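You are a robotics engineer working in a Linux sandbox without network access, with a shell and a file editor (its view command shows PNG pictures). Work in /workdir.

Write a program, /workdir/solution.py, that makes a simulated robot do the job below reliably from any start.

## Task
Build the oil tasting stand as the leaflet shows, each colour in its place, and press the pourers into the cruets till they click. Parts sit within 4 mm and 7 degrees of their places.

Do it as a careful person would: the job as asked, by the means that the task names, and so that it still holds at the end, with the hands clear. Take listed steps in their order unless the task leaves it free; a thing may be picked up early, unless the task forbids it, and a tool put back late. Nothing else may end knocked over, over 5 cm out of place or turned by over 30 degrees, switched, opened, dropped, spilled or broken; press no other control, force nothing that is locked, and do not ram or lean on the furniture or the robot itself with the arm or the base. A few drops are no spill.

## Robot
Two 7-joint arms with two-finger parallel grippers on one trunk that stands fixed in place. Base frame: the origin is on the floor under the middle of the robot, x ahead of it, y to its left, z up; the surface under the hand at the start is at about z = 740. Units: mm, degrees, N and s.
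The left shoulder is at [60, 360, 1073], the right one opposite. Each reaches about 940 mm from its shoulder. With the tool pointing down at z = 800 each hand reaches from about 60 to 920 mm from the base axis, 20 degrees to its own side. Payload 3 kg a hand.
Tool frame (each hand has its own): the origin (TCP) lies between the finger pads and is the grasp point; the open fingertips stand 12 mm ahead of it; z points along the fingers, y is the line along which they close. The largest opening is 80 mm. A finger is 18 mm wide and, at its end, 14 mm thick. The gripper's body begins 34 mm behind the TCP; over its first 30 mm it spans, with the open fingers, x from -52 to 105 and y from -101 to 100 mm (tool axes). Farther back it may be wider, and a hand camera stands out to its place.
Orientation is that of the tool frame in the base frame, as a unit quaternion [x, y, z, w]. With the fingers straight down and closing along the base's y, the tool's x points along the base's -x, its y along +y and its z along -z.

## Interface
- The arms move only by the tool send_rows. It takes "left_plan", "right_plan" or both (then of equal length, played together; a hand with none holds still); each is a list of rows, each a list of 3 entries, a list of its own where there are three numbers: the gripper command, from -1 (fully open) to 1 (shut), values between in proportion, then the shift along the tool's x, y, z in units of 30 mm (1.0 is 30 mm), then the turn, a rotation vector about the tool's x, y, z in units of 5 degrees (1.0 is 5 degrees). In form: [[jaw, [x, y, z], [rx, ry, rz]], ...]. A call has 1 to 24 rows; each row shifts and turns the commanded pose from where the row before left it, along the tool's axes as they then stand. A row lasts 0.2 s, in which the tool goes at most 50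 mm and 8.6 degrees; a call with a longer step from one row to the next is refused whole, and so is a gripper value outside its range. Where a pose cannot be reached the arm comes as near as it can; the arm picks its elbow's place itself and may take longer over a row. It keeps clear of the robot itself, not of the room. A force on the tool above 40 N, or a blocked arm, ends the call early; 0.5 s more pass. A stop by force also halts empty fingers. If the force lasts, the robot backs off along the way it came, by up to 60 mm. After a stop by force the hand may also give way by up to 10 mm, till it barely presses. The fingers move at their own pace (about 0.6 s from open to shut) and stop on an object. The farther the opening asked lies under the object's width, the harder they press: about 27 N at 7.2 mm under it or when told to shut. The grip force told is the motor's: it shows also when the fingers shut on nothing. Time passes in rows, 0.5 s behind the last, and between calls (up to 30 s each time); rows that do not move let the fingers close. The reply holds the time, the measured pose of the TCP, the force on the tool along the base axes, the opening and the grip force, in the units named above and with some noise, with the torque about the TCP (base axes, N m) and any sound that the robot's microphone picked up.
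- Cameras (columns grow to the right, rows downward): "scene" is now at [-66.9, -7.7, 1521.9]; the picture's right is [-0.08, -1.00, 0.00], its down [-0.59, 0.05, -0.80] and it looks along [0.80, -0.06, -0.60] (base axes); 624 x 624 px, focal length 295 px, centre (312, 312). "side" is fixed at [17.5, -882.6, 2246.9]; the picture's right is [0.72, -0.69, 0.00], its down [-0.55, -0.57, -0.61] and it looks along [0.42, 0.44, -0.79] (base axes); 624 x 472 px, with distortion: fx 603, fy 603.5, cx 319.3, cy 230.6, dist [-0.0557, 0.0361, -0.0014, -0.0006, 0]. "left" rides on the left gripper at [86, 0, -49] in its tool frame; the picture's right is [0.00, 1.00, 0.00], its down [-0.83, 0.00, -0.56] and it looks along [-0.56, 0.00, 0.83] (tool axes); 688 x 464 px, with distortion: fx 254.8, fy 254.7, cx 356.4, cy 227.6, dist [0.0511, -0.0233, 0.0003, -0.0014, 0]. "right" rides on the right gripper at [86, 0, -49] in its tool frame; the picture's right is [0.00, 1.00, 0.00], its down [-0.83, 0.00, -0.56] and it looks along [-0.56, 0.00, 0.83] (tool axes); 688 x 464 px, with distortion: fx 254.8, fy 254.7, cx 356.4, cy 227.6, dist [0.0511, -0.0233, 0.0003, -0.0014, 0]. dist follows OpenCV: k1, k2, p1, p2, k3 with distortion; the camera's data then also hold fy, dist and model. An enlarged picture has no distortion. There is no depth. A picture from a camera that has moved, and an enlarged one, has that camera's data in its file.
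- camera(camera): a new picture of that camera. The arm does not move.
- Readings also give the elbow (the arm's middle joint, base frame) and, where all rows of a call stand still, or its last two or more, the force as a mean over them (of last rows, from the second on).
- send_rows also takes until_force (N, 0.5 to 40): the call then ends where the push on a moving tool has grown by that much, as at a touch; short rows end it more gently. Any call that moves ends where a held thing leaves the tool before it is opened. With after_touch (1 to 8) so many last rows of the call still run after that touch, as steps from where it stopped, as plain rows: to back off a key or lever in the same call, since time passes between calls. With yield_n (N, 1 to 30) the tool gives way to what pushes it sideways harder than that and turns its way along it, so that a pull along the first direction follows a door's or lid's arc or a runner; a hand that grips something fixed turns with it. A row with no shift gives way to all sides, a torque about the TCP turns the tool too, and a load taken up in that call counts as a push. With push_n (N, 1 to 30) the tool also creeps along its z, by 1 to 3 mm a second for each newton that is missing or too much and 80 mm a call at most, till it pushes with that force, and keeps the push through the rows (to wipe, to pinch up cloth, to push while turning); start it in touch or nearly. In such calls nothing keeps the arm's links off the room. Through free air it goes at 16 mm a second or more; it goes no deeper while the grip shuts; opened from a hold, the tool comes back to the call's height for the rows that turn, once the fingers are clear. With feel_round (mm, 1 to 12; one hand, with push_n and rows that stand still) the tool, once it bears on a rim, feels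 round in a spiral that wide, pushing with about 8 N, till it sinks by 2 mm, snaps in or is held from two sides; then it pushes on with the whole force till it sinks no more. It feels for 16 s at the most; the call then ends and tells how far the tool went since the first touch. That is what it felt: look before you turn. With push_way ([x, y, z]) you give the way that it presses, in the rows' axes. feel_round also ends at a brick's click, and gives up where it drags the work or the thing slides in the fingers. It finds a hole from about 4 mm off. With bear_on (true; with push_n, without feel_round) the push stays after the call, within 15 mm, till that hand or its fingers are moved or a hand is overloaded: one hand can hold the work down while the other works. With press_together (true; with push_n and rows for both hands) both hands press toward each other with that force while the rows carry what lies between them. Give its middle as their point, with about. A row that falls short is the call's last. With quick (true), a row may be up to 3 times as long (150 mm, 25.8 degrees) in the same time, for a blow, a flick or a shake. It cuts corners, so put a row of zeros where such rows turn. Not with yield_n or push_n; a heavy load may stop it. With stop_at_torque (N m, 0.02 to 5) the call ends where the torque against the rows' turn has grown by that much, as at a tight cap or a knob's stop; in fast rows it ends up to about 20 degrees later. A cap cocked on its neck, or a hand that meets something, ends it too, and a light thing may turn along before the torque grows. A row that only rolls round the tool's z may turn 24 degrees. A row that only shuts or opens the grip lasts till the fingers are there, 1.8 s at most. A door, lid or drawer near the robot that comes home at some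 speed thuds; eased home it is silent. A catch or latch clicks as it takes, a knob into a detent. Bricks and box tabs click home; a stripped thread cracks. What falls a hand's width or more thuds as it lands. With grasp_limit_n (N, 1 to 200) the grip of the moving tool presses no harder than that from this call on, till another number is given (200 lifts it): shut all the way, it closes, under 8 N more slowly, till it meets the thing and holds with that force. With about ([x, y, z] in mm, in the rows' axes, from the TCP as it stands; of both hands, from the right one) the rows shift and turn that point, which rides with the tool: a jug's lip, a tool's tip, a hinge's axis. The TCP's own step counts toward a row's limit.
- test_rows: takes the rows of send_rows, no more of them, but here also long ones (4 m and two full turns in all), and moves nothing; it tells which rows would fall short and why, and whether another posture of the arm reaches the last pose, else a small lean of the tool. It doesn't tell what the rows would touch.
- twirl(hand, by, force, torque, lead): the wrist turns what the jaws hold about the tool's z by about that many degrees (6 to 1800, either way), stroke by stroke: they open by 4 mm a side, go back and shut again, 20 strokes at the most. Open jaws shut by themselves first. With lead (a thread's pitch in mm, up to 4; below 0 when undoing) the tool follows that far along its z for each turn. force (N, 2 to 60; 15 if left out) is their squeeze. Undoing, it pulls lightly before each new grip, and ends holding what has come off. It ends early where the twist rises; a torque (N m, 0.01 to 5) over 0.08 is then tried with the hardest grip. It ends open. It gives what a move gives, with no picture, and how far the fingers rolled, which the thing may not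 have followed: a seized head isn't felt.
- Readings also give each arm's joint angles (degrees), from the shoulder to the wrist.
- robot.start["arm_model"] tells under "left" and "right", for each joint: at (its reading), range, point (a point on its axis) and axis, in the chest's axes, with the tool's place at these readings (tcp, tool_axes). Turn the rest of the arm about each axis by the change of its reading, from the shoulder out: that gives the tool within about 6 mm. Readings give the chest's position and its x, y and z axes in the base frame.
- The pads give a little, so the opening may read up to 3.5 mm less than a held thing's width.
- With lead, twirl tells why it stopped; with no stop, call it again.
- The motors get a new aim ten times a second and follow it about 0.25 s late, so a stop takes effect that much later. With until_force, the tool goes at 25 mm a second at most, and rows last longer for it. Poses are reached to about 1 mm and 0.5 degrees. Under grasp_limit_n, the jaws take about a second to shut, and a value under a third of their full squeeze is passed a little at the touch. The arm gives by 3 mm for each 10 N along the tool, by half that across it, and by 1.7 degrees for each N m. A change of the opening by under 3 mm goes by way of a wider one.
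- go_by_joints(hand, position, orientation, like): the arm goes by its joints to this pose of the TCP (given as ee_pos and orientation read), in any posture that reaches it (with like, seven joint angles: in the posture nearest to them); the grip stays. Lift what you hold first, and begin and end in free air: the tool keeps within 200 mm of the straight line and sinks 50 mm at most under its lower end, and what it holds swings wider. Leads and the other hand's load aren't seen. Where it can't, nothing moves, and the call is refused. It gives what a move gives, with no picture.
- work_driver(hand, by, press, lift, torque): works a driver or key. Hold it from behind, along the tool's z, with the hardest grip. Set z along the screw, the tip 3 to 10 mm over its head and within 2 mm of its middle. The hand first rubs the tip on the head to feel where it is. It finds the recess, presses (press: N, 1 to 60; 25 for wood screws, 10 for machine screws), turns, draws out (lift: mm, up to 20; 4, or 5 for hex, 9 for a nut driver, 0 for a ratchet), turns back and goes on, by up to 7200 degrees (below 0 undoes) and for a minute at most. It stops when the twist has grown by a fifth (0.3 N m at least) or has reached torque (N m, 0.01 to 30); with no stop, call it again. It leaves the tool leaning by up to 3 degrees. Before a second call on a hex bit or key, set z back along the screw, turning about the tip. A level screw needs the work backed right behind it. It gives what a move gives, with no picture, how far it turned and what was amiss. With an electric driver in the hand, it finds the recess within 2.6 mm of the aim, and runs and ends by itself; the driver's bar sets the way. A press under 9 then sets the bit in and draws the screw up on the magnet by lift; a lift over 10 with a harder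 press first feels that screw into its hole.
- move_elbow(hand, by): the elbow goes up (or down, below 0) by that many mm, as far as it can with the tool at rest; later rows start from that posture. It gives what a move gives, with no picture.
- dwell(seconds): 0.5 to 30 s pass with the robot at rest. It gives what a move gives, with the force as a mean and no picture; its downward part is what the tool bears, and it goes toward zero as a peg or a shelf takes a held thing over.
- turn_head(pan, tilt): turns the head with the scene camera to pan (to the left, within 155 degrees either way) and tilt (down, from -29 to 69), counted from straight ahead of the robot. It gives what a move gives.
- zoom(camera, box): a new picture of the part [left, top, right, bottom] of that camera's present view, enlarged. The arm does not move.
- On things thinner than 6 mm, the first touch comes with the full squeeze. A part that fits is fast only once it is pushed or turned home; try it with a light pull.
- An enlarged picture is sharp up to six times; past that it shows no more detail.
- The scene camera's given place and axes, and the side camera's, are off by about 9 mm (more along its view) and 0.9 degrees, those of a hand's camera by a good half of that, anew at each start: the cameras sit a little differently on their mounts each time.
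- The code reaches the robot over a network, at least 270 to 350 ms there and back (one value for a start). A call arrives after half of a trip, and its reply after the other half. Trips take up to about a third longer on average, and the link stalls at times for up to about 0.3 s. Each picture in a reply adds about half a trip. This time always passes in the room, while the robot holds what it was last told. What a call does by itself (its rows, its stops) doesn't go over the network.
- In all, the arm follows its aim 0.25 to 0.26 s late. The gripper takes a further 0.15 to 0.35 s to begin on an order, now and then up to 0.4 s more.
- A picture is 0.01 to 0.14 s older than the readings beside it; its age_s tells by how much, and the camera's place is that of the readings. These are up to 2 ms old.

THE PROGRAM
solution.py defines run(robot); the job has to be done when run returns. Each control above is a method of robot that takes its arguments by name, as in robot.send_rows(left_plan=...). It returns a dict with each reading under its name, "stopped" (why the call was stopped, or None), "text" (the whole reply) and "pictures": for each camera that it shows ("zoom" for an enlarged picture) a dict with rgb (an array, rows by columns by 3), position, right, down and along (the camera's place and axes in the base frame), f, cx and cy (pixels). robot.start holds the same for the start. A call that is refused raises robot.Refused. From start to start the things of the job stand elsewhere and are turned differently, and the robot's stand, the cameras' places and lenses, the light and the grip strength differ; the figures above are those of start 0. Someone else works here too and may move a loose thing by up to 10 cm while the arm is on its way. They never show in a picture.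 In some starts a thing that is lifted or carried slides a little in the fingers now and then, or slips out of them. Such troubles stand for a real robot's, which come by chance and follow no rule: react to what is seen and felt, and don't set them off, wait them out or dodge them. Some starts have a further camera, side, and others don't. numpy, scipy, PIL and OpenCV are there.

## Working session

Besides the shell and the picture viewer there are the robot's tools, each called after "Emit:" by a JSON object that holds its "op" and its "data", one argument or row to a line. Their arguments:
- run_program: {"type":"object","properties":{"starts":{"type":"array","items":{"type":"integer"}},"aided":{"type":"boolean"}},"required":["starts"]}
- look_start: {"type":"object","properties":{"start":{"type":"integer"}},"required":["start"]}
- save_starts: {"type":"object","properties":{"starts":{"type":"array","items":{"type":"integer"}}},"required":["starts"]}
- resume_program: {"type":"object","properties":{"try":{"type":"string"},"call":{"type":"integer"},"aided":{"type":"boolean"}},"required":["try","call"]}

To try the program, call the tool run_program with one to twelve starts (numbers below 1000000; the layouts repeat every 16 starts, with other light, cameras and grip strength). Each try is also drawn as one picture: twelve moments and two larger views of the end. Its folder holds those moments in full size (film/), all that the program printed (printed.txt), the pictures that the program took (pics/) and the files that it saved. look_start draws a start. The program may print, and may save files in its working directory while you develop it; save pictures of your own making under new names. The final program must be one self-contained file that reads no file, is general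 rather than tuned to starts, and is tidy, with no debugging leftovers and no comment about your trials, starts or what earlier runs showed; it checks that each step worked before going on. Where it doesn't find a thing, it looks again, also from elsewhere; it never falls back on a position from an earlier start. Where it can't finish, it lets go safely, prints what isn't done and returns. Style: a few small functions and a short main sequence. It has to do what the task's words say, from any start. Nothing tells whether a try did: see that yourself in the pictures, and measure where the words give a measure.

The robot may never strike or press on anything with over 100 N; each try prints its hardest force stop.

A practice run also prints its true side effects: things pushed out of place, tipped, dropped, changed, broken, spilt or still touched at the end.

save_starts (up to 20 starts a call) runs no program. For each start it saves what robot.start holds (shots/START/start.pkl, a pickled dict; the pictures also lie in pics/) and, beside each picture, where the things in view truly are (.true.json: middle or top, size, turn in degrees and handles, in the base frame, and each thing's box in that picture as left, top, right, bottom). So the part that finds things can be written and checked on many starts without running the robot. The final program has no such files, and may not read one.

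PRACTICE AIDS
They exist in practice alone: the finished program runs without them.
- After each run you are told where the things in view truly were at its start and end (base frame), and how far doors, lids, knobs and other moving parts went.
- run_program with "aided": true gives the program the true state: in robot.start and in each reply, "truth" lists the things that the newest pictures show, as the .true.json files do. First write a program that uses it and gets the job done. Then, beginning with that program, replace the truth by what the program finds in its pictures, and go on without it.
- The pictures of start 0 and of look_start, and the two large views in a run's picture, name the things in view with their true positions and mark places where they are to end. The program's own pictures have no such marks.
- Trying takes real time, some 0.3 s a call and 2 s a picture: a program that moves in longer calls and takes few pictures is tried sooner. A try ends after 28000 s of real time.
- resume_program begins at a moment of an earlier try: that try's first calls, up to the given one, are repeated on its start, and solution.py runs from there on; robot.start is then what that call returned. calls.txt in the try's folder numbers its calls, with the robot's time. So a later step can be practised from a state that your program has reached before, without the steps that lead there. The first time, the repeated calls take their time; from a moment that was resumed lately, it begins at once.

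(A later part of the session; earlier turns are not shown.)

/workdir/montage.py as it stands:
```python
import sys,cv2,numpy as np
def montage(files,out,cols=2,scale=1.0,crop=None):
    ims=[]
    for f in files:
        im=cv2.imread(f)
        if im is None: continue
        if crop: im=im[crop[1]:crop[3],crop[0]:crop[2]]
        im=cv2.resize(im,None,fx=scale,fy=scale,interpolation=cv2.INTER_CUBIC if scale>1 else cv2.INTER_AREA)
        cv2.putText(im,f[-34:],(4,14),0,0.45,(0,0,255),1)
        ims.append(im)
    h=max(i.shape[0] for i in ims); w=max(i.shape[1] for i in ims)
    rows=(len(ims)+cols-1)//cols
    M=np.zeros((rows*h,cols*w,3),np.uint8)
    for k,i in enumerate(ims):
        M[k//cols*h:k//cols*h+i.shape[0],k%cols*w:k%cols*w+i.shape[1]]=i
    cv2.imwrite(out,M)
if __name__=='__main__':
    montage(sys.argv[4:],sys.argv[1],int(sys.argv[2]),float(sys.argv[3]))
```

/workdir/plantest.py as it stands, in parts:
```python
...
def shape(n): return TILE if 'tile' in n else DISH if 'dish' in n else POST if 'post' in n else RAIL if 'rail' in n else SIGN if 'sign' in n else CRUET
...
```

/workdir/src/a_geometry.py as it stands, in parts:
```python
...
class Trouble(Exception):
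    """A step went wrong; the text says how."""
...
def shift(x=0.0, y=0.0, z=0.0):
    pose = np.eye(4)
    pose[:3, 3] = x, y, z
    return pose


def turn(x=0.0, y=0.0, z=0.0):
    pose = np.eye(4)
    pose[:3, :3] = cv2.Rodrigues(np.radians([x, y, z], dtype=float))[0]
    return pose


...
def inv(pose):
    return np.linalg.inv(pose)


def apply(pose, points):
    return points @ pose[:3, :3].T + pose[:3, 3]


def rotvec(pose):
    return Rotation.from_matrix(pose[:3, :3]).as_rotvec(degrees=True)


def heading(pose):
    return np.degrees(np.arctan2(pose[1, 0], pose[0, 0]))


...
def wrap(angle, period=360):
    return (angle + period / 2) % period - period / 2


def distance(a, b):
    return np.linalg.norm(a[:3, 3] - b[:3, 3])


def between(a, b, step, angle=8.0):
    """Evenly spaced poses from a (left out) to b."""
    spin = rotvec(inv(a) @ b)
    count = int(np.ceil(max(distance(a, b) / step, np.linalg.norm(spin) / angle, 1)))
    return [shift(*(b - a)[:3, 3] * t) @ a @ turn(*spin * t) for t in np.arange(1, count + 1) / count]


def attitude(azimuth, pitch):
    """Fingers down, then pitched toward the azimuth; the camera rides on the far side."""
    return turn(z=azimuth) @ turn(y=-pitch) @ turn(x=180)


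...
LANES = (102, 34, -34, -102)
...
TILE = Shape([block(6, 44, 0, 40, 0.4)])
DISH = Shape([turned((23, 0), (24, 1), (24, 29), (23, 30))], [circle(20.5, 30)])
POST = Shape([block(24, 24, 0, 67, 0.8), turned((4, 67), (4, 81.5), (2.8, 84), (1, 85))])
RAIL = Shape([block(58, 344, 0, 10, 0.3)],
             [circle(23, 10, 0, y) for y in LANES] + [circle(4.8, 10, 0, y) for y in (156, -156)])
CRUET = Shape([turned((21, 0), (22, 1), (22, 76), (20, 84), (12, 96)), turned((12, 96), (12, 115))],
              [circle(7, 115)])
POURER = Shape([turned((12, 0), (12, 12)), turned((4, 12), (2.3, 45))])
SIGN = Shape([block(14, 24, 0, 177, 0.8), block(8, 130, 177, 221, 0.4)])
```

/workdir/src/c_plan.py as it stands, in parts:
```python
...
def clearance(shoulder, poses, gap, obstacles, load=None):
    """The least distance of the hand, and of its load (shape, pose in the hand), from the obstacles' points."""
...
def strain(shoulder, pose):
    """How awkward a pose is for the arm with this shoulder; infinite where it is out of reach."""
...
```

View /workdir/v/a.png

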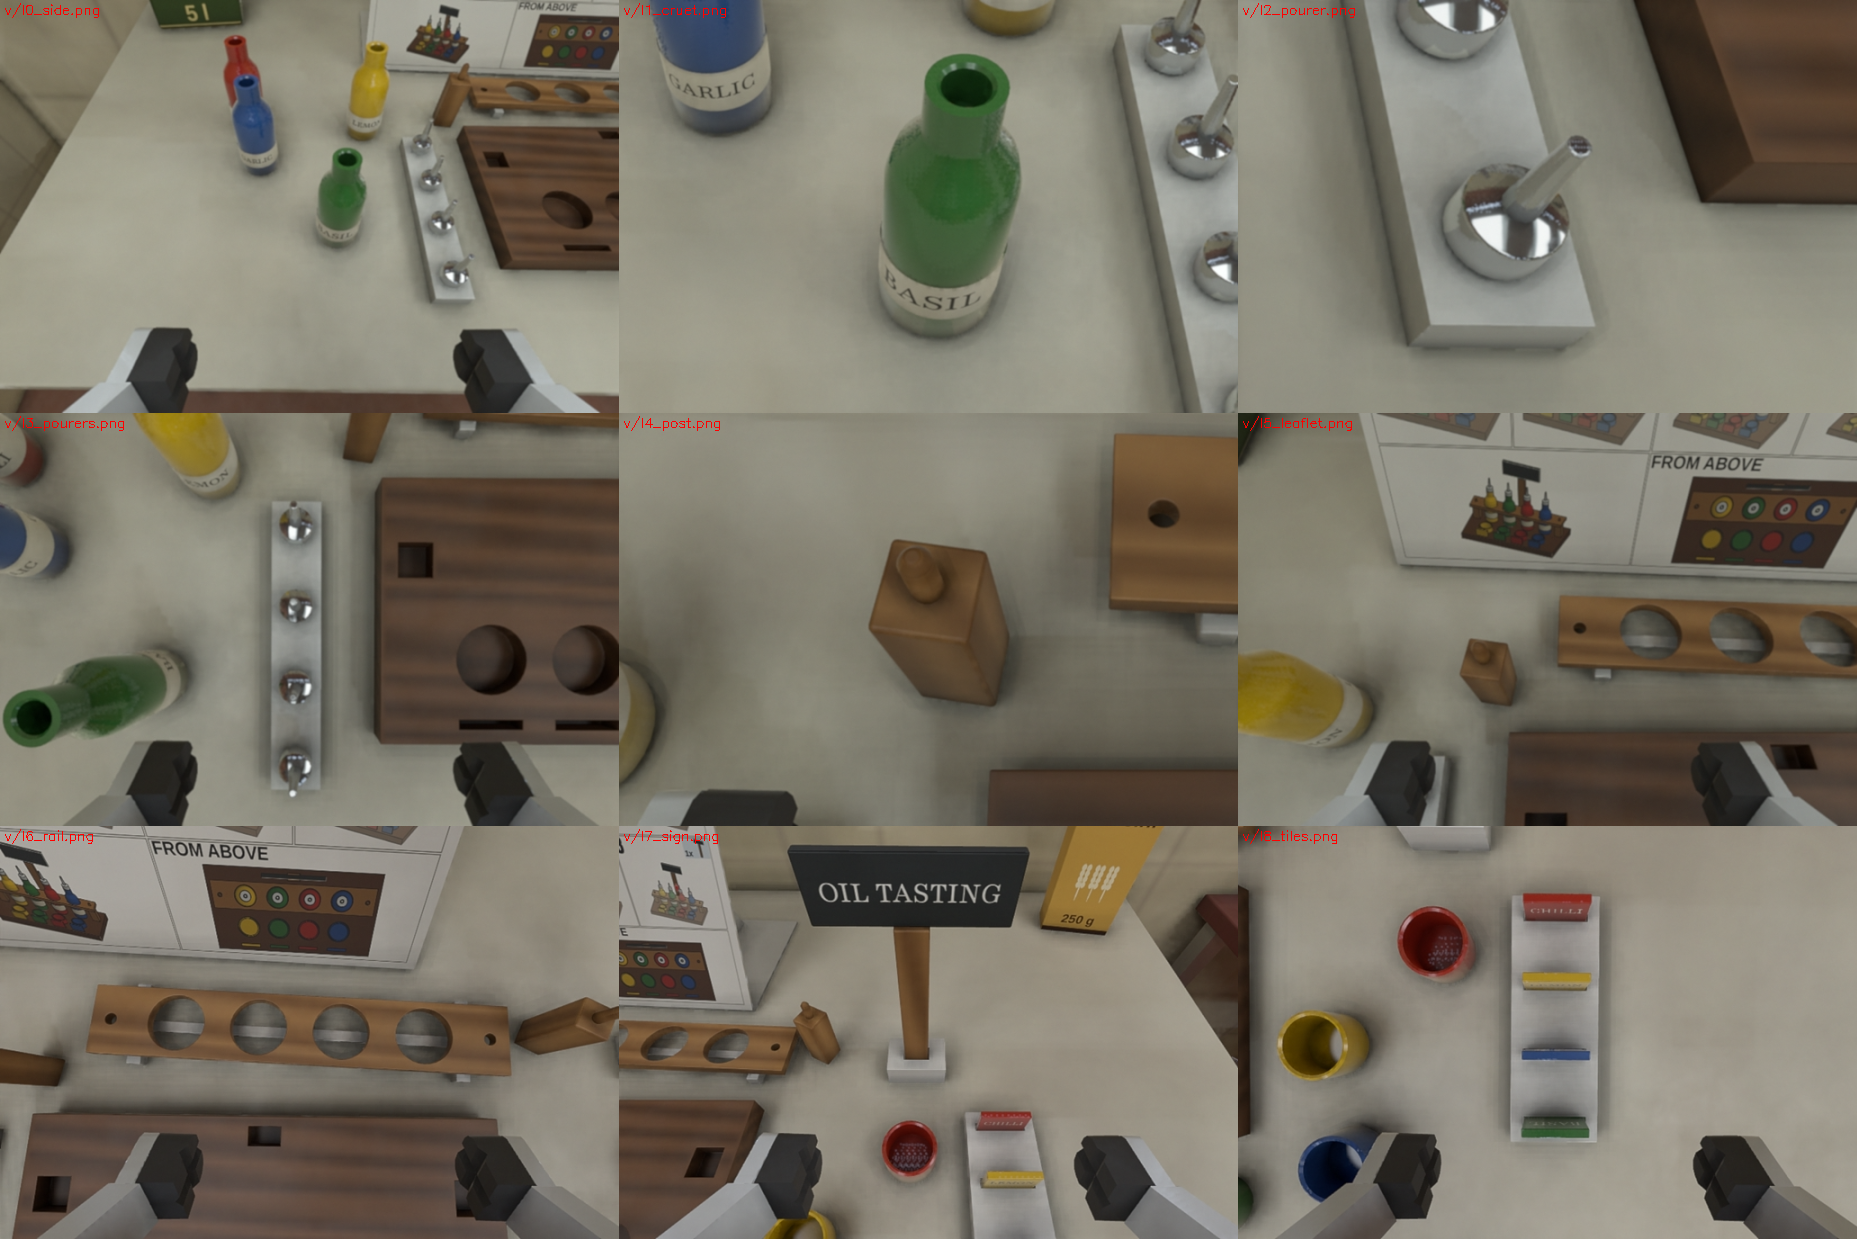

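```bash
cd /workdir && python3 montage.py v/a.png 3 1 runs/002_start0/pics/0{06,07,08,09,10,11}_zoom.png; cat runs/002_start0/pics/006_zoom.json; cat shots/0/pics/000_scene.true.json | head -60
```

```text
{"position": [-67.8, -5.2, 1519.4], "right": [-0.0538, -0.9986, 0.0], "down": [-0.6153, 0.0331, -0.7876], "along": [0.7865, -0.0424, -0.6162], "f": 1484.3, "cx": 357.3, "cy": 503.2, "age_s": 0.039}{"time_s": 0.0, "things": [{"name": "oak post", "centre": [848.0, 141.0, 782.0], "size": [24.0, 24.0, 85.0], "yaw": -98.0, "tilt": 0, "foot_top_z": [740.0, 825.0], "box": [251, 317, 260, 336]}, {"name": "oak post", "centre": [883.0, -281.0, 782.0], "size": [24.0, 24.0, 85.0], "yaw": -118.0, "tilt": 0, "foot_top_z": [740.0, 825.0]}, {"name": "cruet rail", "centre": [883.0, -76.0, 757.0], "size": [344.0, 58.0, 10.0], "yaw": -92.0, "tilt": 0, "foot_top_z": [752.0, 762.0], "box": [267, 316, 337, 329]}, {"name": "lemon oil cruet", "centre": [827.0, 255.0, 797.0], "size": [44.0, 44.0, 115.0], "yaw": -85.0, "tilt": 0, "foot_top_z": [740.0, 855.0], "box": [218, 314, 233, 342]}, {"name": "dipping dish", "centre": [695.0, -300.0, 755.0], "size": [48.0, 48.0, 30.0], "yaw": -79.0, "tilt": 0, "foot_top_z": [740.0, 770.0], "box": [367, 344, 381, 358]}, {"name": "lemon tile", "centre": [740.0, -465.0, 765.0], "size": [44.0, 6.0, 40.0], "yaw": -90.0, "tilt": 0, "foot_top_z": [745.0, 785.0], "box": [408, 333, 421, 341]}, {"name": "basil oil cruet", "centre": [668.0, 295.0, 797.0], "size": [44.0, 44.0, 115.0], "yaw": -106.0, "tilt": 0, "foot_top_z": [740.0, 855.0], "box": [197, 343, 215, 374]}, {"name": "dipping dish", "centre": [572.0, -210.0, 755.0], "size": [48.0, 48.0, 30.0], "yaw": -115.0, "tilt": 0, "foot_top_z": [740.0, 770.0], "box": [349, 370, 364, 387]}, {"name": "basil tile", "centre":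 [640.0, -465.0, 765.0], "size": [44.0, 6.0, 40.0], "yaw": -90.0, "tilt": 0, "foot_top_z": [745.0, 785.0], "box": [418, 352, 432, 360]}, {"name": "chilli oil cruet", "centre": [836.0, 407.0, 797.0], "size": [44.0, 44.0, 115.0], "yaw": -83.0, "tilt": 0, "foot_top_z": [740.0, 855.0], "box": [177, 315, 194, 341]}, {"name": "dipping dish", "centre": [766.0, -381.0, 755.0], "size": [48.0, 48.0, 30.0], "yaw": -80.0, "tilt": 0, "foot_top_z": [740.0, 770.0]}, {"name": "chilli tile", "centre": [790.0, -465.0, 765.0], "size": [44.0, 6.0, 40.0], "yaw": -90.0, "tilt": 0, "foot_top_z": [745.0, 785.0], "box": [404, 325, 416, 332]}, {"name": "garlic oil cruet", "centre": [766.0, 386.0, 797.0], "size": [44.0, 44.0, 115.0], "yaw": -90.0, "tilt": 0, "foot_top_z": [740.0, 855.0], "box": [177, 326, 195, 356]}, {"name": "dipping dish", "centre": [609.0, -314.0, 755.0], "size": [48.0, 48.0, 30.0], "yaw": -100.0, "tilt": 0, "foot_top_z": [740.0, 770.0], "box": [377, 360, 392, 376]}, {"name": "garlic tile", "centre": [690.0, -465.0, 765.0], "size": [44.0, 6.0, 40.0], "yaw": -90.0, "tilt": 0, "foot_top_z": [745.0, 785.0], "box": [412, 342, 426, 350]}, {"name": "tasting sign", "centre": [865.0, -385.0, 855.0], "size": [130.0, 14.0, 221.0], "yaw": -90.0, "tilt": 0, "foot_top_z": [745.0, 966.0]}]}
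```

View /workdir/v/a.png

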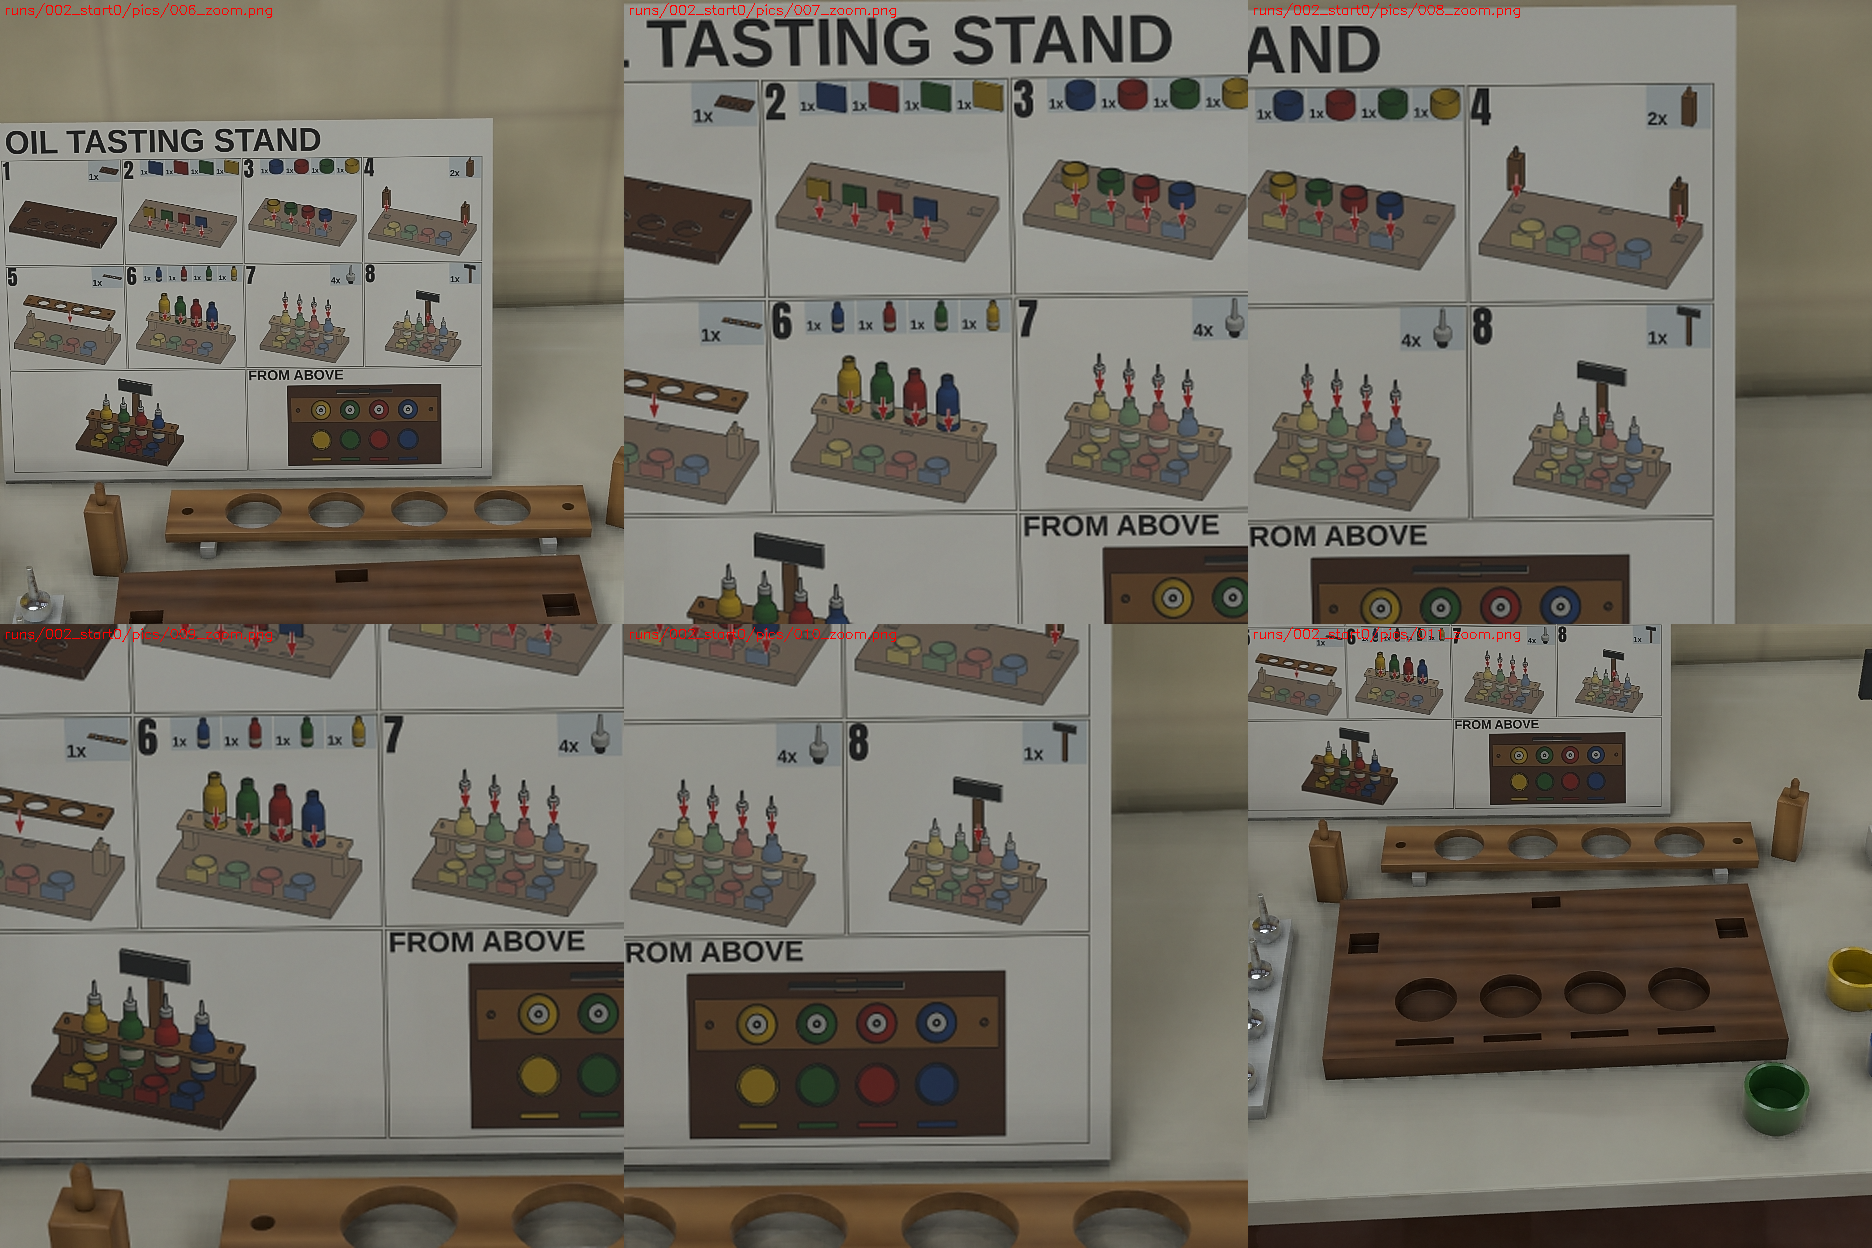

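```bash
cd /workdir && python3 - <<'E'
import pickle,numpy as np
s=pickle.load(open('shots/3/start.pkl','rb'))
print({k:(v if k not in('pictures','text','arm_model') else '...') for k,v in s.items()})
print(s['arm_model']['left'])
print({k:(v if k!='rgb' else v.shape) for k,v in s['pictures']['left'].items()})
print({k:(v if k!='rgb' else v.shape) for k,v in s['pictures']['scene'].items()})
import glob
for d in sorted(glob.glob('shots/*')):
    s=pickle.load(open(d+'/start.pkl','rb')); print(d,s['chest position'],s['chest axes'][0],s['head pan, tilt'],s['left_ee_pos'],s['right_ee_pos'],s['pictures']['scene']['f'], round(s['pictures']['left']['f']), s['pictures']['left']['rgb'].shape, s['pictures']['scene']['rgb'].shape)
E
cat runs/006_start0/calls.txt | head -30; df -h /workdir | tail -1
```

```text
{'stopped': None, 'text': '...', 'time_s': 0.0, 'left_ee_pos': [374.8, 637.9, 1004.4], 'left_orientation': [0.0, 1.0, 0.0, 0.0], 'left_force': [0.7, 0.0, 0.1], 'left_torque': [-0.04, 0.02, -0.02], 'left_finger_gap': 79.9, 'left_gripper_force': 0.1, 'left_joint angles': [-42.2, -16.9, 0.8, 147.6, 0.3, 49.3, -41.7], 'left_elbow': [50.7, 348.8, 1397.7], 'right_ee_pos': [473.6, -266.8, 1068.6], 'right_orientation': [0.0, 1.0, 0.0, 0.0], 'right_force': [-0.8, 0.1, 0.5], 'right_torque': [-0.03, -0.03, 0.0], 'right_finger_gap': 80.1, 'right_gripper_force': 0.1, 'right_joint angles': [6.0, -21.3, 6.3, 141.4, 2.7, 59.9, 10.6], 'right_elbow': [20.0, -354.4, 1394.0], 'chest position': [-0.0, 0.2, 1073.0], 'chest axes': [[1.0, 0.0, 0.0], [0.0, 1.0, 0.0], [0.0, 0.0, 1.0]], 'head pan, tilt': [-6.3, 34.2], 'pictures': '...', 'arm_model': '...'}
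{'at': [-42.19, -16.93, 0.76, 147.63, 0.29, 49.3, -41.65], 'range': [[-164.0, 164.0], [-99.0, 99.0], [-164.0, 164.0], [6.0, 174.0], [-164.0, 164.0], [-33.0, 179.0], [-209.0, 119.0]], 'point': [[60.0, 360.0, 0.0], [60.0, 360.0, 0.0], [-8.2, 298.2, 302.3], [51.0, 350.4, 326.3], [309.0, 579.3, 138.5], [309.0, 579.3, 138.5], [374.8, 637.8, 31.5]], 'axis': [[0.0, 0.0, -1.0], [-0.6716, 0.7409, 0.0], [0.2157, 0.1955, -0.9567], [-0.6622, 0.7493, 0.0038], [-0.5664, -0.5039, 0.6521], [-0.6646, 0.7472, 0.0], [0.0, 0.0, 1.0]], 'slides': [False, False, False, False, False, False, False], 'tcp': [374.8, 637.8, -68.5], 'tool_axes': [[-1.0, 0.0, 0.0], [0.0, 1.0, 0.0], [0.0, 0.0, -1.0]]}
{'position': array([ 288.1,  637.6, 1052.9]), 'right': array([-1.e-04,  1.e+00, -1.e-03]), 'down': array([8.269e-01, 7.000e-04, 5.623e-01]), 'along': array([ 5.623e-01, -8.000e-04, -8.269e-01]), 'f': 254.8, 'cx': 356.4, 'cy': 227.6, 'fy': 254.7, 'dist': array([ 0.0511, -0.0233,  0.0003, -0.0014,  0.    ]), 'model': 'radial', 'age_s': 0.039, 'rgb': (464, 688, 3)}
{'position': array([ -65.5,  -10.9, 1525.9]), 'right': array([-0.1095, -0.994 ,  0.    ]), 'down': array([-0.5591,  0.0616, -0.8268]), 'along': array([ 0.8219, -0.0906, -0.5624]), 'f': 265.8, 'cx': 312.0, 'cy': 312.0, 'age_s': 0.027, 'rgb': (624, 624, 3)}
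shots/0 [-0.2, -0.1, 1072.9] [1.0, -0.0004, 0.0] [-4.5, 36.6] [573.4, 198.2, 1053.5] [496.9, -219.2, 1013.8] 295.0 255 (464, 688, 3) (624, 624, 3)
shots/1 [0.1, 0.1, 1072.9] [1.0, 0.0, 0.0] [-2.3, 37.9] [497.8, 182.6, 1054.9] [616.9, -288.8, 987.1] 279.0 255 (464, 688, 3) (624, 624, 3)
shots/10 [0.1, -0.1, 1073.1] [1.0, -0.0004, 0.0] [-2.1, 44.3] [568.7, 181.7, 1045.4] [584.3, -261.3, 1061.4] 251.2 255 (464, 688, 3) (624, 624, 3)
shots/1000 [0.0, -0.1, 1073.0] [1.0, -0.0004, 0.0] [-1.2, 35.1] [485.1, 242.1, 1014.0] [515.6, -202.2, 1032.2] 311.8 255 (464, 688, 3) (624, 624, 3)
shots/11 [-0.0, -0.0, 1073.0] [1.0, -0.0004, 0.0] [0.6, 46.1] [591.6, 185.5, 1073.0] [502.0, -273.2, 1008.0] 275.6 255 (464, 688, 3) (624, 624, 3)
shots/12 [-0.0, 0.1, 1073.0] [1.0, -0.0004, 0.0] [-2.7, 55.6] [490.3, 247.9, 1018.1] [603.4, -254.5, 1053.2] 239.4 255 (464, 688, 3) (624, 624, 3)
shots/13 [-0.0, -0.1, 1073.2] [1.0, 0.0, 0.0] [3.8, 54.9] [592.8, 225.7, 991.4] [562.3, -294.0, 1046.3] 240.7 255 (464, 688, 3) (624, 624, 3)
shots/14 [-0.0, 0.1, 1073.0] [1.0, -0.0004, 0.0] [-4.6, 55.1] [581.4, 234.4, 1039.0] [523.8, -217.8, 1035.3] 275.0 255 (464, 688, 3) (624, 624, 3)
shots/15 [-0.1, -0.1, 1072.9] [1.0, 0.0, 0.0] [-2.7, 44.2] [649.3, 204.3, 995.3] [625.2, -288.8, 1003.8] 280.2 255 (464, 688, 3) (624, 624, 3)
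shots/16 [0.1, -0.1, 1073.1] [1.0, -0.0004, 0.0] [-1.9, 43.2] [604.8, 177.6, 1039.4] [598.6, -229.9, 1049.7] 322.2 255 (464, 688, 3) (624, 624, 3)
shots/17 [0.1, -0.1, 1073.1] [1.0, 0.0, 0.0] [2.3, 32.3] [541.8, 215.1, 1045.7] [623.7, -231.6, 1016.8] 279.0 255 (464, 688, 3) (624, 624, 3)
shots/18 [0.1, 0.1, 1073.1] [1.0, -0.0004, 0.0] [-11.0, 55.5] [508.0, 133.3, 1082.1] [439.4, -746.0, 1011.0] 286.9 255 (464, 688, 3) (624, 624, 3)
shots/19 [-0.0, 0.1, 1072.9] [1.0, -0.0004, 0.0] [-6.3, 44.3] [624.1, 265.2, 1088.4] [515.4, -194.4, 994.7] 243.9 255 (464, 688, 3) (624, 624, 3)
shots/2 [0.0, 0.0, 1073.0] [1.0, -0.0004, 0.0] [-5.4, 32.8] [650.3, 181.2, 1002.7] [514.6, -274.7, 1090.7] 271.0 255 (464, 688, 3) (624, 624, 3)
shots/2001 [-0.0, 0.1, 1073.0] [1.0, -0.0004, 0.0] [-1.1, 43.3] [614.5, 288.5, 1023.8] [488.7, -174.9, 1088.3] 274.5 255 (464, 688, 3) (624, 624, 3)
shots/3 [-0.0, 0.2, 1073.0] [1.0, 0.0, 0.0] [-6.3, 34.2] [374.8, 637.9, 1004.4] [473.6, -266.8, 1068.6] 265.8 255 (464, 688, 3) (624, 624, 3)
shots/30002 [0.2, 0.1, 1073.0] [1.0, -0.0004, 0.0] [-7.2, 45.5] [617.3, 184.4, 1015.6] [577.7, -226.9, 998.4] 263.9 255 (464, 688, 3) (624, 624, 3)
shots/4 [0.1, -0.1, 1073.0] [1.0, 0.0, 0.0] [-8.4, 40.1] [560.7, 254.9, 1089.6] [465.9, -255.0, 1075.5] 253.2 255 (464, 688, 3) (624, 624, 3)
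shots/400003 [-0.1, 0.1, 1072.9] [1.0, 0.0, 0.0] [-1.1, 33.6] [375.0, 637.7, 1011.4] [563.8, -304.3, 1081.8] 289.2 255 (464, 688, 3) (624, 624, 3)
shots/5 [-0.0, 0.1, 1073.0] [1.0, 0.0, 0.0] [-6.4, 33.8] [504.4, 179.6, 1067.6] [569.0, -315.0, 1074.9] 255.2 255 (464, 688, 3) (624, 624, 3)
shots/6 [-0.1, -0.0, 1073.0] [1.0, 0.0, 0.0] [-5.8, 49.3] [603.2, 317.6, 1046.5] [577.8, -297.4, 1085.0] 311.0 255 (464, 688, 3) (624, 624, 3)
shots/7 [-0.0, -0.2, 1073.0] [1.0, -0.0004, 0.0] [-1.2, 33.0] [568.8, 219.6, 1003.5] [609.3, -244.8, 1062.9] 293.0 255 (464, 688, 3) (624, 624, 3)
shots/8 [-0.1, -0.1, 1073.0] [1.0, 0.0, 0.0] [-6.2, 50.3] [566.0, 248.8, 1056.8] [549.8, -228.3, 986.7] 247.1 255 (464, 688, 3) (624, 624, 3)
shots/9 [0.0, -0.3, 1073.0] [1.0, -0.0004, 0.0] [-0.7, 45.7] [602.5, 197.2, 1019.9] [514.7, -225.0, 1062.7] 304.3 255 (464, 688, 3) (624, 624, 3)
1 3.1 s send_rows
2 6.5 s send_rows
3 9.9 s send_rows
4 13.2 s send_rows
5 14.5 s dwell
6 15.9 s dwell
7 17.2 s dwell
8 18.6 s dwell
9 19.6 s send_rows
10 20.8 s send_rows
11 21.8 s send_rows
12 22.9 s send_rows
13 23.9 s send_rows
14 25.0 s send_rows
15 26.1 s send_rows
16 27.2 s send_rows
17 28.3 s send_rows
18 29.4 s send_rows
19 30.4 s send_rows
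20 31.5 s send_rows
21 32.5 s send_rows
22 33.6 s send_rows
23 34.7 s send_rows
24 35.7 s send_rows
25 36.8 s send_rows
26 37.9 s send_rows
27 39.0 s send_rows
28 40.1 s send_rows
29 41.1 s send_rows
30 42.2 s send_rows
/dev/vda        252G  1.7G   80G   2% /
```

```bash
mkdir -p /workdir/dev && cd /workdir && cat > src/d_arm.py <<'E'


# ---------------------------------------------------------------- the arms

WIDE_OPEN, SHUT = 80.0, 0.0


class Arm:
    """One arm: what it last read, where it is told to be, and its camera."""

    def __init__(self, robot, side):
        self.robot, self.side = robot, side
        outward = 1 if side == "left" else -1
        chest = np.array(robot.start["chest position"])
        self.shoulder = chest + (60, 360 * outward, 0) @ np.array(robot.start["chest axes"])
        self.rest = shift(*self.shoulder + (500, 60 * outward, -25)) @ attitude(0, 25)
        self.read(robot.start)
        self.aim, self.opening = self.pose, WIDE_OPEN
        self.camera = Camera(robot, side, robot.start["pictures"][side], self)

    def read(self, reply):
        self.reply = reply
        self.pose = shift(*reply[self.side + "_ee_pos"])
        self.pose[:3, :3] = Rotation.from_quat(reply[self.side + "_orientation"]).as_matrix()
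        self.gap = reply[self.side + "_finger_gap"]

    def play(self, poses, **options):
        """Sends the hand through the poses. Returns why it stopped early, or None."""
        for first in range(0, len(poses), 24):
            batch = poses[first:first + 24]
            steps = [inv(a) @ b for a, b in zip([self.aim] + batch, batch)]
            rows = [[1 - 2 * self.opening / WIDE_OPEN, (step[:3, 3] / 30).tolist(), (rotvec(step) / 5).tolist()]
                    for step in steps]
            self.read(self.robot.send_rows(**{self.side + "_plan": rows}, **options))
            self.aim = batch[-1]
            if self.reply["stopped"]:
                self.aim = self.pose
                return self.reply["stopped"]
        return None

    def go(self, *goals, step=40.0):
        """Moves through free air by way of the goals, and comes to rest at the last."""
        poses = []
        for a, b in zip((self.aim,) + goals, goals):
            poses += between(a, b, step) + [b]
        for _ in range(3):
            stopped = self.play(poses + [goals[-1]])
            if stopped:
                raise Trouble(f"the {self.side} arm was stopped: {stopped}")
            if distance(self.pose, goals[-1]) < 1.6 and np.linalg.norm(rotvec(inv(self.pose) @ goals[-1])) < 0.8:
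                return
            self.play([self.aim] * 2)
            self.aim = self.pose
            poses = between(self.pose, goals[-1], step)

    def lower(self, by, force):
        """Goes straight down till something pushes back with this force. Returns whether it did."""
        return bool(self.play(between(self.aim, shift(z=-by) @ self.aim, 5.0), until_force=force))

    def press(self, force, feel=None):
        """Pushes down; with feel, it feels that far round for a hole first."""
        options = {"feel_round": feel} if feel else {}
        self.play([self.aim] * (3 if feel else 8), push_n=force, push_way=(-self.aim[2, :3]).tolist(), **options)
        self.aim = self.pose

    def grip(self, opening):
        self.opening = min(opening, WIDE_OPEN)
        self.play([self.aim])
E
cat > src/b0_camera.py <<'E'


# ---------------------------------------------------------------- cameras

def camera_pose(picture):
    pose = shift(*picture["position"])
    pose[:3, :3] = Rotation.from_matrix(np.c_[picture["right"], picture["down"], picture["along"]]).as_matrix()
    return pose


class Camera:
    """A camera on the head or on a hand, and how far it sits off its given place."""

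    def __init__(self, robot, name, picture, arm=None):
        self.robot, self.name, self.arm, self.error = robot, name, arm, np.eye(4)
        self.mount = inv(arm.pose) @ camera_pose(picture) if arm else camera_pose(picture)
        self.f, self.centre = picture["f"], np.array([picture["cx"], picture["cy"]])
        self.size = np.array(picture["rgb"].shape[1::-1])

    def look(self, points=None, margin=0.0):
        """A picture, enlarged to hold the points with a margin round them."""
        low, high = np.zeros(2), self.size
        if points is not None:
            seen = apply(inv((self.arm.pose @ self.mount if self.arm else self.mount) @ self.error), points)
            depth = np.maximum(seen[:, 2:], 20)
            pixels, border = seen[:, :2] / depth * self.f + self.centre, margin / depth * self.f
            low, high = (pixels - border).min(0), (pixels + border).max(0)
        span = self.size * np.clip(((high - low) / self.size).max(), 1 / 6, 1)
        low = np.clip((low + high - span) / 2, 0, self.size - span)
        reply = self.robot.zoom(camera=self.name, box=[int(v) for v in (*low, *low + span)])
        return View(reply["pictures"]["zoom"], self)
E
cat > dev/record.py <<'E'


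import pickle, time, traceback
np.set_printoptions(suppress=True, precision=1, linewidth=170)
class Recorder:
    def __init__(s, robot):
        s._robot, s.start, s.Refused, s.log, s.tag, s.last = robot, robot.start, robot.Refused, [], None, robot.start
        s.log.append(('start', {}, s.strip(robot.start), None))
    def strip(s, r):
        r = dict(r); r['pictures'] = {k: {a: b for a, b in p.items() if a != 'rgb'} for k, p in r.get('pictures', {}).items()}
        return r
    def __getattr__(s, name):
        def call(**kw):
            r = getattr(s._robot, name)(**kw)
            s.log.append((name, kw, s.strip(r), s.tag)); s.last = r; s.tag = None
            return r
        return call
_run = run
def run(robot):
    global REC
    REC = Recorder(robot); t0 = time.process_time()
    try: _run(REC)
    except Exception: print(traceback.format_exc())
    finally:
        pickle.dump(REC.log, open('log.pkl', 'wb'))
        print('calls', len(REC.log), 'robot time', REC.last.get('time_s'), 'cpu', round(time.process_time() - t0))
E
cat > dev/aided.py <<'E'


from collections import namedtuple
Grip = namedtuple("Grip", "at width opening azimuths pitches cost")
ALL_ROUND = range(-180, 180, 15)
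PITCHES = range(0, 60, 5)
Kind = namedtuple("Kind", "name shape grips round seats entry free")
def seats(x, ys, z): return [shift(x, y, z) for y in ys]
KINDS = dict(
 tile=Kind("tile", TILE, [Grip((0,0,18),44,60,[0],PITCHES,0), Grip((0,0,26),44,54,[0],PITCHES,1.5)], False, seats(-80,LANES,10), 12, 15),
 dish=Kind("dish", DISH, [Grip((0,0,14),48,68,ALL_ROUND,PITCHES,0)], True, seats(-34,LANES,12), 10, 5),
 post=Kind("post", POST, [Grip((0,0,44),24,44,[0,90,-90],PITCHES,0), Grip((0,0,68.5),8,30,ALL_ROUND,PITCHES,4)], False, seats(36,(156,-156),5), 17, 5),
 rail=Kind("rail", RAIL, [Grip((0,0,1.5),22,46,[0],PITCHES,0),Grip((0,-68,1.5),22,46,[0],PITCHES,4)], False, seats(36,(0,),72), 18, 5),
 cruet=Kind("cruet", CRUET, [Grip((0,0,96),24,48,ALL_ROUND,PITCHES,0)], True, seats(36,LANES,22), 62, 5),
 pourer=Kind("pourer", POURER, [Grip((0,0,1.5),24,44,ALL_ROUND,PITCHES,0)], True, seats(36,LANES,137), 20, 20),
 sign=Kind("sign", SIGN, [Grip((0,10*s,186),8,36,[90*s],range(-20,25,5),0) for s in (1,-1)], False, seats(79,(0,),5), 17, 25))

class View:
    def __init__(s, picture, camera): pass
class Part:
    def __init__(s, kind, name, pose): s.kind, s.name, s.pose = kind, name, pose
class World: pass
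def tpose(t): return shift(*t['centre'][:2], t['foot_top_z'][0]) @ turn(z=t['yaw'] + 90)
def truth(part, near=None):
    c = [t for t in REC.last.get('truth', []) if t['name'] == part.name]
    if not c: return None
    near = part.pose if near is None else near
    return min(c, key=lambda t: distance(tpose(t), near))
def obstacles(w, part, near=None):
    o = np.concatenate([apply(p.pose, p.kind.shape.skin) for p in w.parts if p is not part] + [w.fixed])
    return o if near is None else o[np.linalg.norm(o[:, :2] - near[:2, 3], axis=1) < 330]
def awkwardness(arm, pose, opening, obs):
    cost = strain(arm.shoulder, pose)
    if cost < np.inf:
        room = clearance(arm.shoulder, [shift(z=z) @ pose for z in (0, 15, 30)], opening, obs)
        cost += max(10 - room, 0) / 2 if room > 1.5 else np.inf
    return cost
def choose(w, part, goal):
    here, there = obstacles(w, part, part.pose), obstacles(w, part, goal)
    here, there = here[here[:,2]>part.pose[2,3]+14*(part.kind.name!='rail')+0.1], there[there[:,2]>763]
    best = (np.inf,)
    for arm, grip in itertools.product(w.arms, part.kind.grips):
        for pitch in grip.pitches:
            rise = 12 * np.cos(np.radians(pitch)) + 9 * abs(np.sin(np.radians(pitch)))
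            tips = (0, -3) if part.kind.name == 'sign' else (0,)
            gs = [shift(*grip.at) @ shift(z=rise) @ attitude(a, pitch) for a in grip.azimuths]
            for tip in tips:
                tk = lambda g: shift(*(part.pose @ g)[:3,3]) @ turn(y=tip) @ shift(*-(part.pose @ g)[:3,3]) @ part.pose @ g
                take = np.array([awkwardness(arm, tk(g), grip.opening, here) for g in gs])
                if take.min() == np.inf: continue
                put = np.array([awkwardness(arm, goal @ g, grip.width + 8, there) for g in gs])
                i, j = (take.argmin(), put.argmin()) if part.kind.round else [(take + put).argmin()] * 2
                cost = take[i] + put[j] + grip.cost + abs(pitch - (20 if part.kind.name != 'sign' else -5)) / 20 + abs(tip) / 3
                if cost < best[0]: best = cost, arm, grip, tk(gs[i]), gs[j], (grip.azimuths[i], grip.azimuths[j], pitch)
    if len(best) == 1: raise Trouble('no grasp for ' + part.name)
    print('  plan', part.name, part.pose[:3,3], round(best[0], 1), best[1].side, best[2].at, best[5])
    return best[1:5]
def at_height(pose, z): return shift(z=z - pose[2, 3]) @ pose
def travel(w, arm, goal, part=None, hold=None):
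    for other in w.arms:
        if other is not arm and distance(other.aim, other.rest) > 20: travel(w, other, other.rest) if goal is not arm.rest else None
    obs = obstacles(w, part)
    for z in np.arange(max(arm.aim[2, 3], goal[2, 3]), 1150, 15):
        up, over = at_height(arm.aim, z), at_height(goal, z)
        if clearance(arm.shoulder, between(up, over, 15)[:-1], max(arm.opening, arm.gap), obs, part and (part.kind.shape, hold)) > 12: break
    arm.go(up, over, goal, step=25 if part else 40)
def look(arm, part, pose, tag, margin=25):
    REC.tag = dict(tag=tag, name=part.name, kind=part.kind.name, pose=pose, side=arm.side, hand=arm.pose, gap=arm.gap)
    arm.camera.look(apply(pose, part.kind.shape.corners), margin)
    t = truth(part, pose)
    if t: print('   ', tag, 'off', tpose(t)[:3, 3] - pose[:3, 3], round(wrap(t['yaw'] + 90 - heading(pose))), 'tilt', t['tilt'], 'gap', arm.gap, 'call', len(REC.log) - 1)
    elif part.kind.name != 'pourer': print('   ', tag, 'not seen', 'gap', arm.gap)
    return t
def survey(w, first=False):
    for arm in w.arms:
        if distance(arm.aim, arm.rest) > 20: travel(w, arm, arm.rest)
    T = []
    for y0, y1 in ((-600, 500), (-600, -130), (-260, 200), (100, 520)):
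        REC.tag = dict(tag='survey'); w.scene.look(np.array([(x, y, z) for x in (520, 1000) for y in (y0, y1) for z in (740, 860)]))
        T = T or REC.last['truth']
    REC.tag = dict(tag='leaflet'); w.scene.look(np.array([(x, y, z) for x in (950, 1030) for y in (-200, 260) for z in (740, 1020)]))
    if first: w.parts = [Part(KINDS[t['name'].split()[-1]], t['name'], tpose(t)) for t in T] + [Part(KINDS['pourer'], 'pourer', shift(x, 190, 756)) for x in (610, 666.7, 723.3, 780)]
    else:
        for p in w.parts:
            c = [t for t in T if t['name'] == p.name]
            if c:
                t = min(c, key=lambda t: distance(tpose(t), p.pose)); p.pose = tpose(t); p.tilt = t['tilt']
def report(arm, tag):
    r = arm.reply; s = arm.side
    print('   ', tag, arm.pose[:3, 3], 'F', r.get(s + '_mean force', r[s + '_force']), 'gap', arm.gap, r['stopped'], [v for k, v in r.items() if 'sound' in k or 'heard' in k or 'touch' in k])
def fit(w, part, goal):
    kind = part.kind
    for _ in range(3):
        arm, grip, take, put = choose(w, part, goal)
        arm.opening = grip.opening
        up = kind.shape.height - grip.at[2] + 18
        travel(w, arm, shift(z=up) @ take)
        t = look(arm, part, part.pose, 'pre', 30)
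        if kind.name == 'pourer': break
        if t is None: raise Trouble('gone')
        moved = distance(tpose(t), part.pose) > 2
        part.pose = tpose(t)
        if not moved: break
        print('  MOVED')
    if arm.lower(up, 8): report(arm, 'BUMP')
    arm.grip(SHUT)
    hold = inv(arm.pose) @ part.pose
    t = look(arm, part, part.pose, 'gripped', 12)
    if abs(arm.gap - grip.width) > 5: raise Trouble(f'missed {arm.gap}')
    if t: hold = inv(arm.pose) @ tpose(t)
    arm.go(shift(z=kind.free + 12) @ arm.aim, step=10)
    t = look(arm, part, arm.pose @ hold, 'lifted', 12)
    seat = goal @ put @ hold
    seat = goal @ turn(z=heading(inv(goal) @ seat) if kind.round else 0)
    travel(w, arm, shift(z=kind.entry + 12) @ seat @ inv(hold), part, hold)
    for _ in range(3):
        t = look(arm, part, arm.pose @ hold, 'hover', 12)
        if abs(arm.gap - grip.width) > 5: raise Trouble(f'lost {arm.gap}')
        if t is None: break
        off = tpose(t)[:3, 3] - (arm.pose @ hold)[:3, 3]
        if np.linalg.norm(off) < 1.5: break
        hold = inv(arm.pose) @ shift(*off) @ arm.pose @ hold
        arm.go(shift(z=kind.entry + 12) @ seat @ inv(hold))
    height = lambda: (arm.pose @ hold)[2, 3] - seat[2, 3]
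    arm.lower(kind.entry + 20, 6); report(arm, f'lowered {height():.1f}')
    if height() > (kind.entry - 6):
        arm.press(8, 3); report(arm, f'felt {height():.1f}')
        if height() > 2: arm.lower(height() + 5, 6); report(arm, f'lowered {height():.1f}')
    if kind.name == 'pourer':
        for f in (12, 20, 30):
            arm.press(f); report(arm, f'pressed {f} {height():.1f}'); print(arm.reply['text'][-200:] if 'lick' in arm.reply['text'] else '')
            if 'lick' in arm.reply['text']: break
    look(arm, part, arm.pose @ hold, 'down', 12)
    arm.grip(grip.width + 8)
    part.pose = seat
    arm.go(shift(z=kind.shape.height - grip.at[2] + 18) @ arm.aim, step=15)
    t = look(arm, part, seat, 'after', 20)
    if t: part.pose = tpose(t)
    if distance(part.pose, seat) > 9: raise Trouble('not seated')
def run(robot):
    w = World(); w.arms = [Arm(robot, s) for s in ('left', 'right')]; w.parts = []
    w.board = shift(720, -50, 740)
    box = lambda x0, x1, y0, y1, z: np.array([(x, y, z) for x in np.arange(x0, x1 + 1, 6) for y in np.arange(y0, y1 + 1, 6)])
    w.fixed = np.concatenate([box(626, 814, -230, 130, 762), box(612, 818, -494, -436, 757), box(590, 800, 172, 208, 755), box(840,890,-412,-358,765)]
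        + [box(955 + z * .26, 955 + z * .26, -185, 245, 740 + z) for z in range(0, 300, 10)])
    robot.turn_head(pan=-3, tilt=38)
    w.scene = Camera(robot, 'scene', robot.camera(camera='scene')['pictures']['scene'])
    for arm, s in zip(w.arms, (1, -1)):
        half = shift(*arm.rest[:3, 3]) @ attitude(90 * s, 0)
        arm.go(half, arm.rest)
    survey(w, True)
    for arm, s in zip(w.arms, (1, -1)):
        for x, y, z, az, pt in ((-110, 40, 210, 0, 30), (-60, 100, 160, 35, 15), (-120, 20, 150, -35, 40)):
            travel(w, arm, w.board @ shift(x, y * s, z) @ attitude(az * s, pt))
            REC.tag = dict(tag='board', side=arm.side, hand=arm.pose); arm.camera.look()
    names = 'lemon basil chilli garlic'.split()
    for kind in KINDS.values():
        todo = [p for p in w.parts if p.kind is kind]
        order = list(range(len(kind.seats)))
        if kind.name in ('cruet', 'pourer'): order.reverse()
        for k in order:
            goal = w.board @ kind.seats[k]
            part = min(todo, key=lambda p: (names[k] not in p.name, distance(p.pose, goal))); todo.remove(part)
            for attempt in range(3):
                try:
                    fit(w, part, goal); break
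                except Trouble as e:
                    print('TROUBLE', part.name, e)
                    for arm in w.arms:
                        if distance(arm.aim, arm.rest) > 20:
                            arm.grip(max(arm.gap + 8, 40)); arm.go(shift(z=40) @ arm.aim)
                    survey(w); print('  now', part.pose[:3, 3], 'tilt', getattr(part, 'tilt', None))
                    if getattr(part, 'tilt', 0) > 10: break
    survey(w)
E
cat src/a_geometry.py src/b0_camera.py src/c_plan.py src/d_arm.py dev/aided.py dev/record.py > solution.py && python3 -c "import solution"
```

```text
(no output)
```

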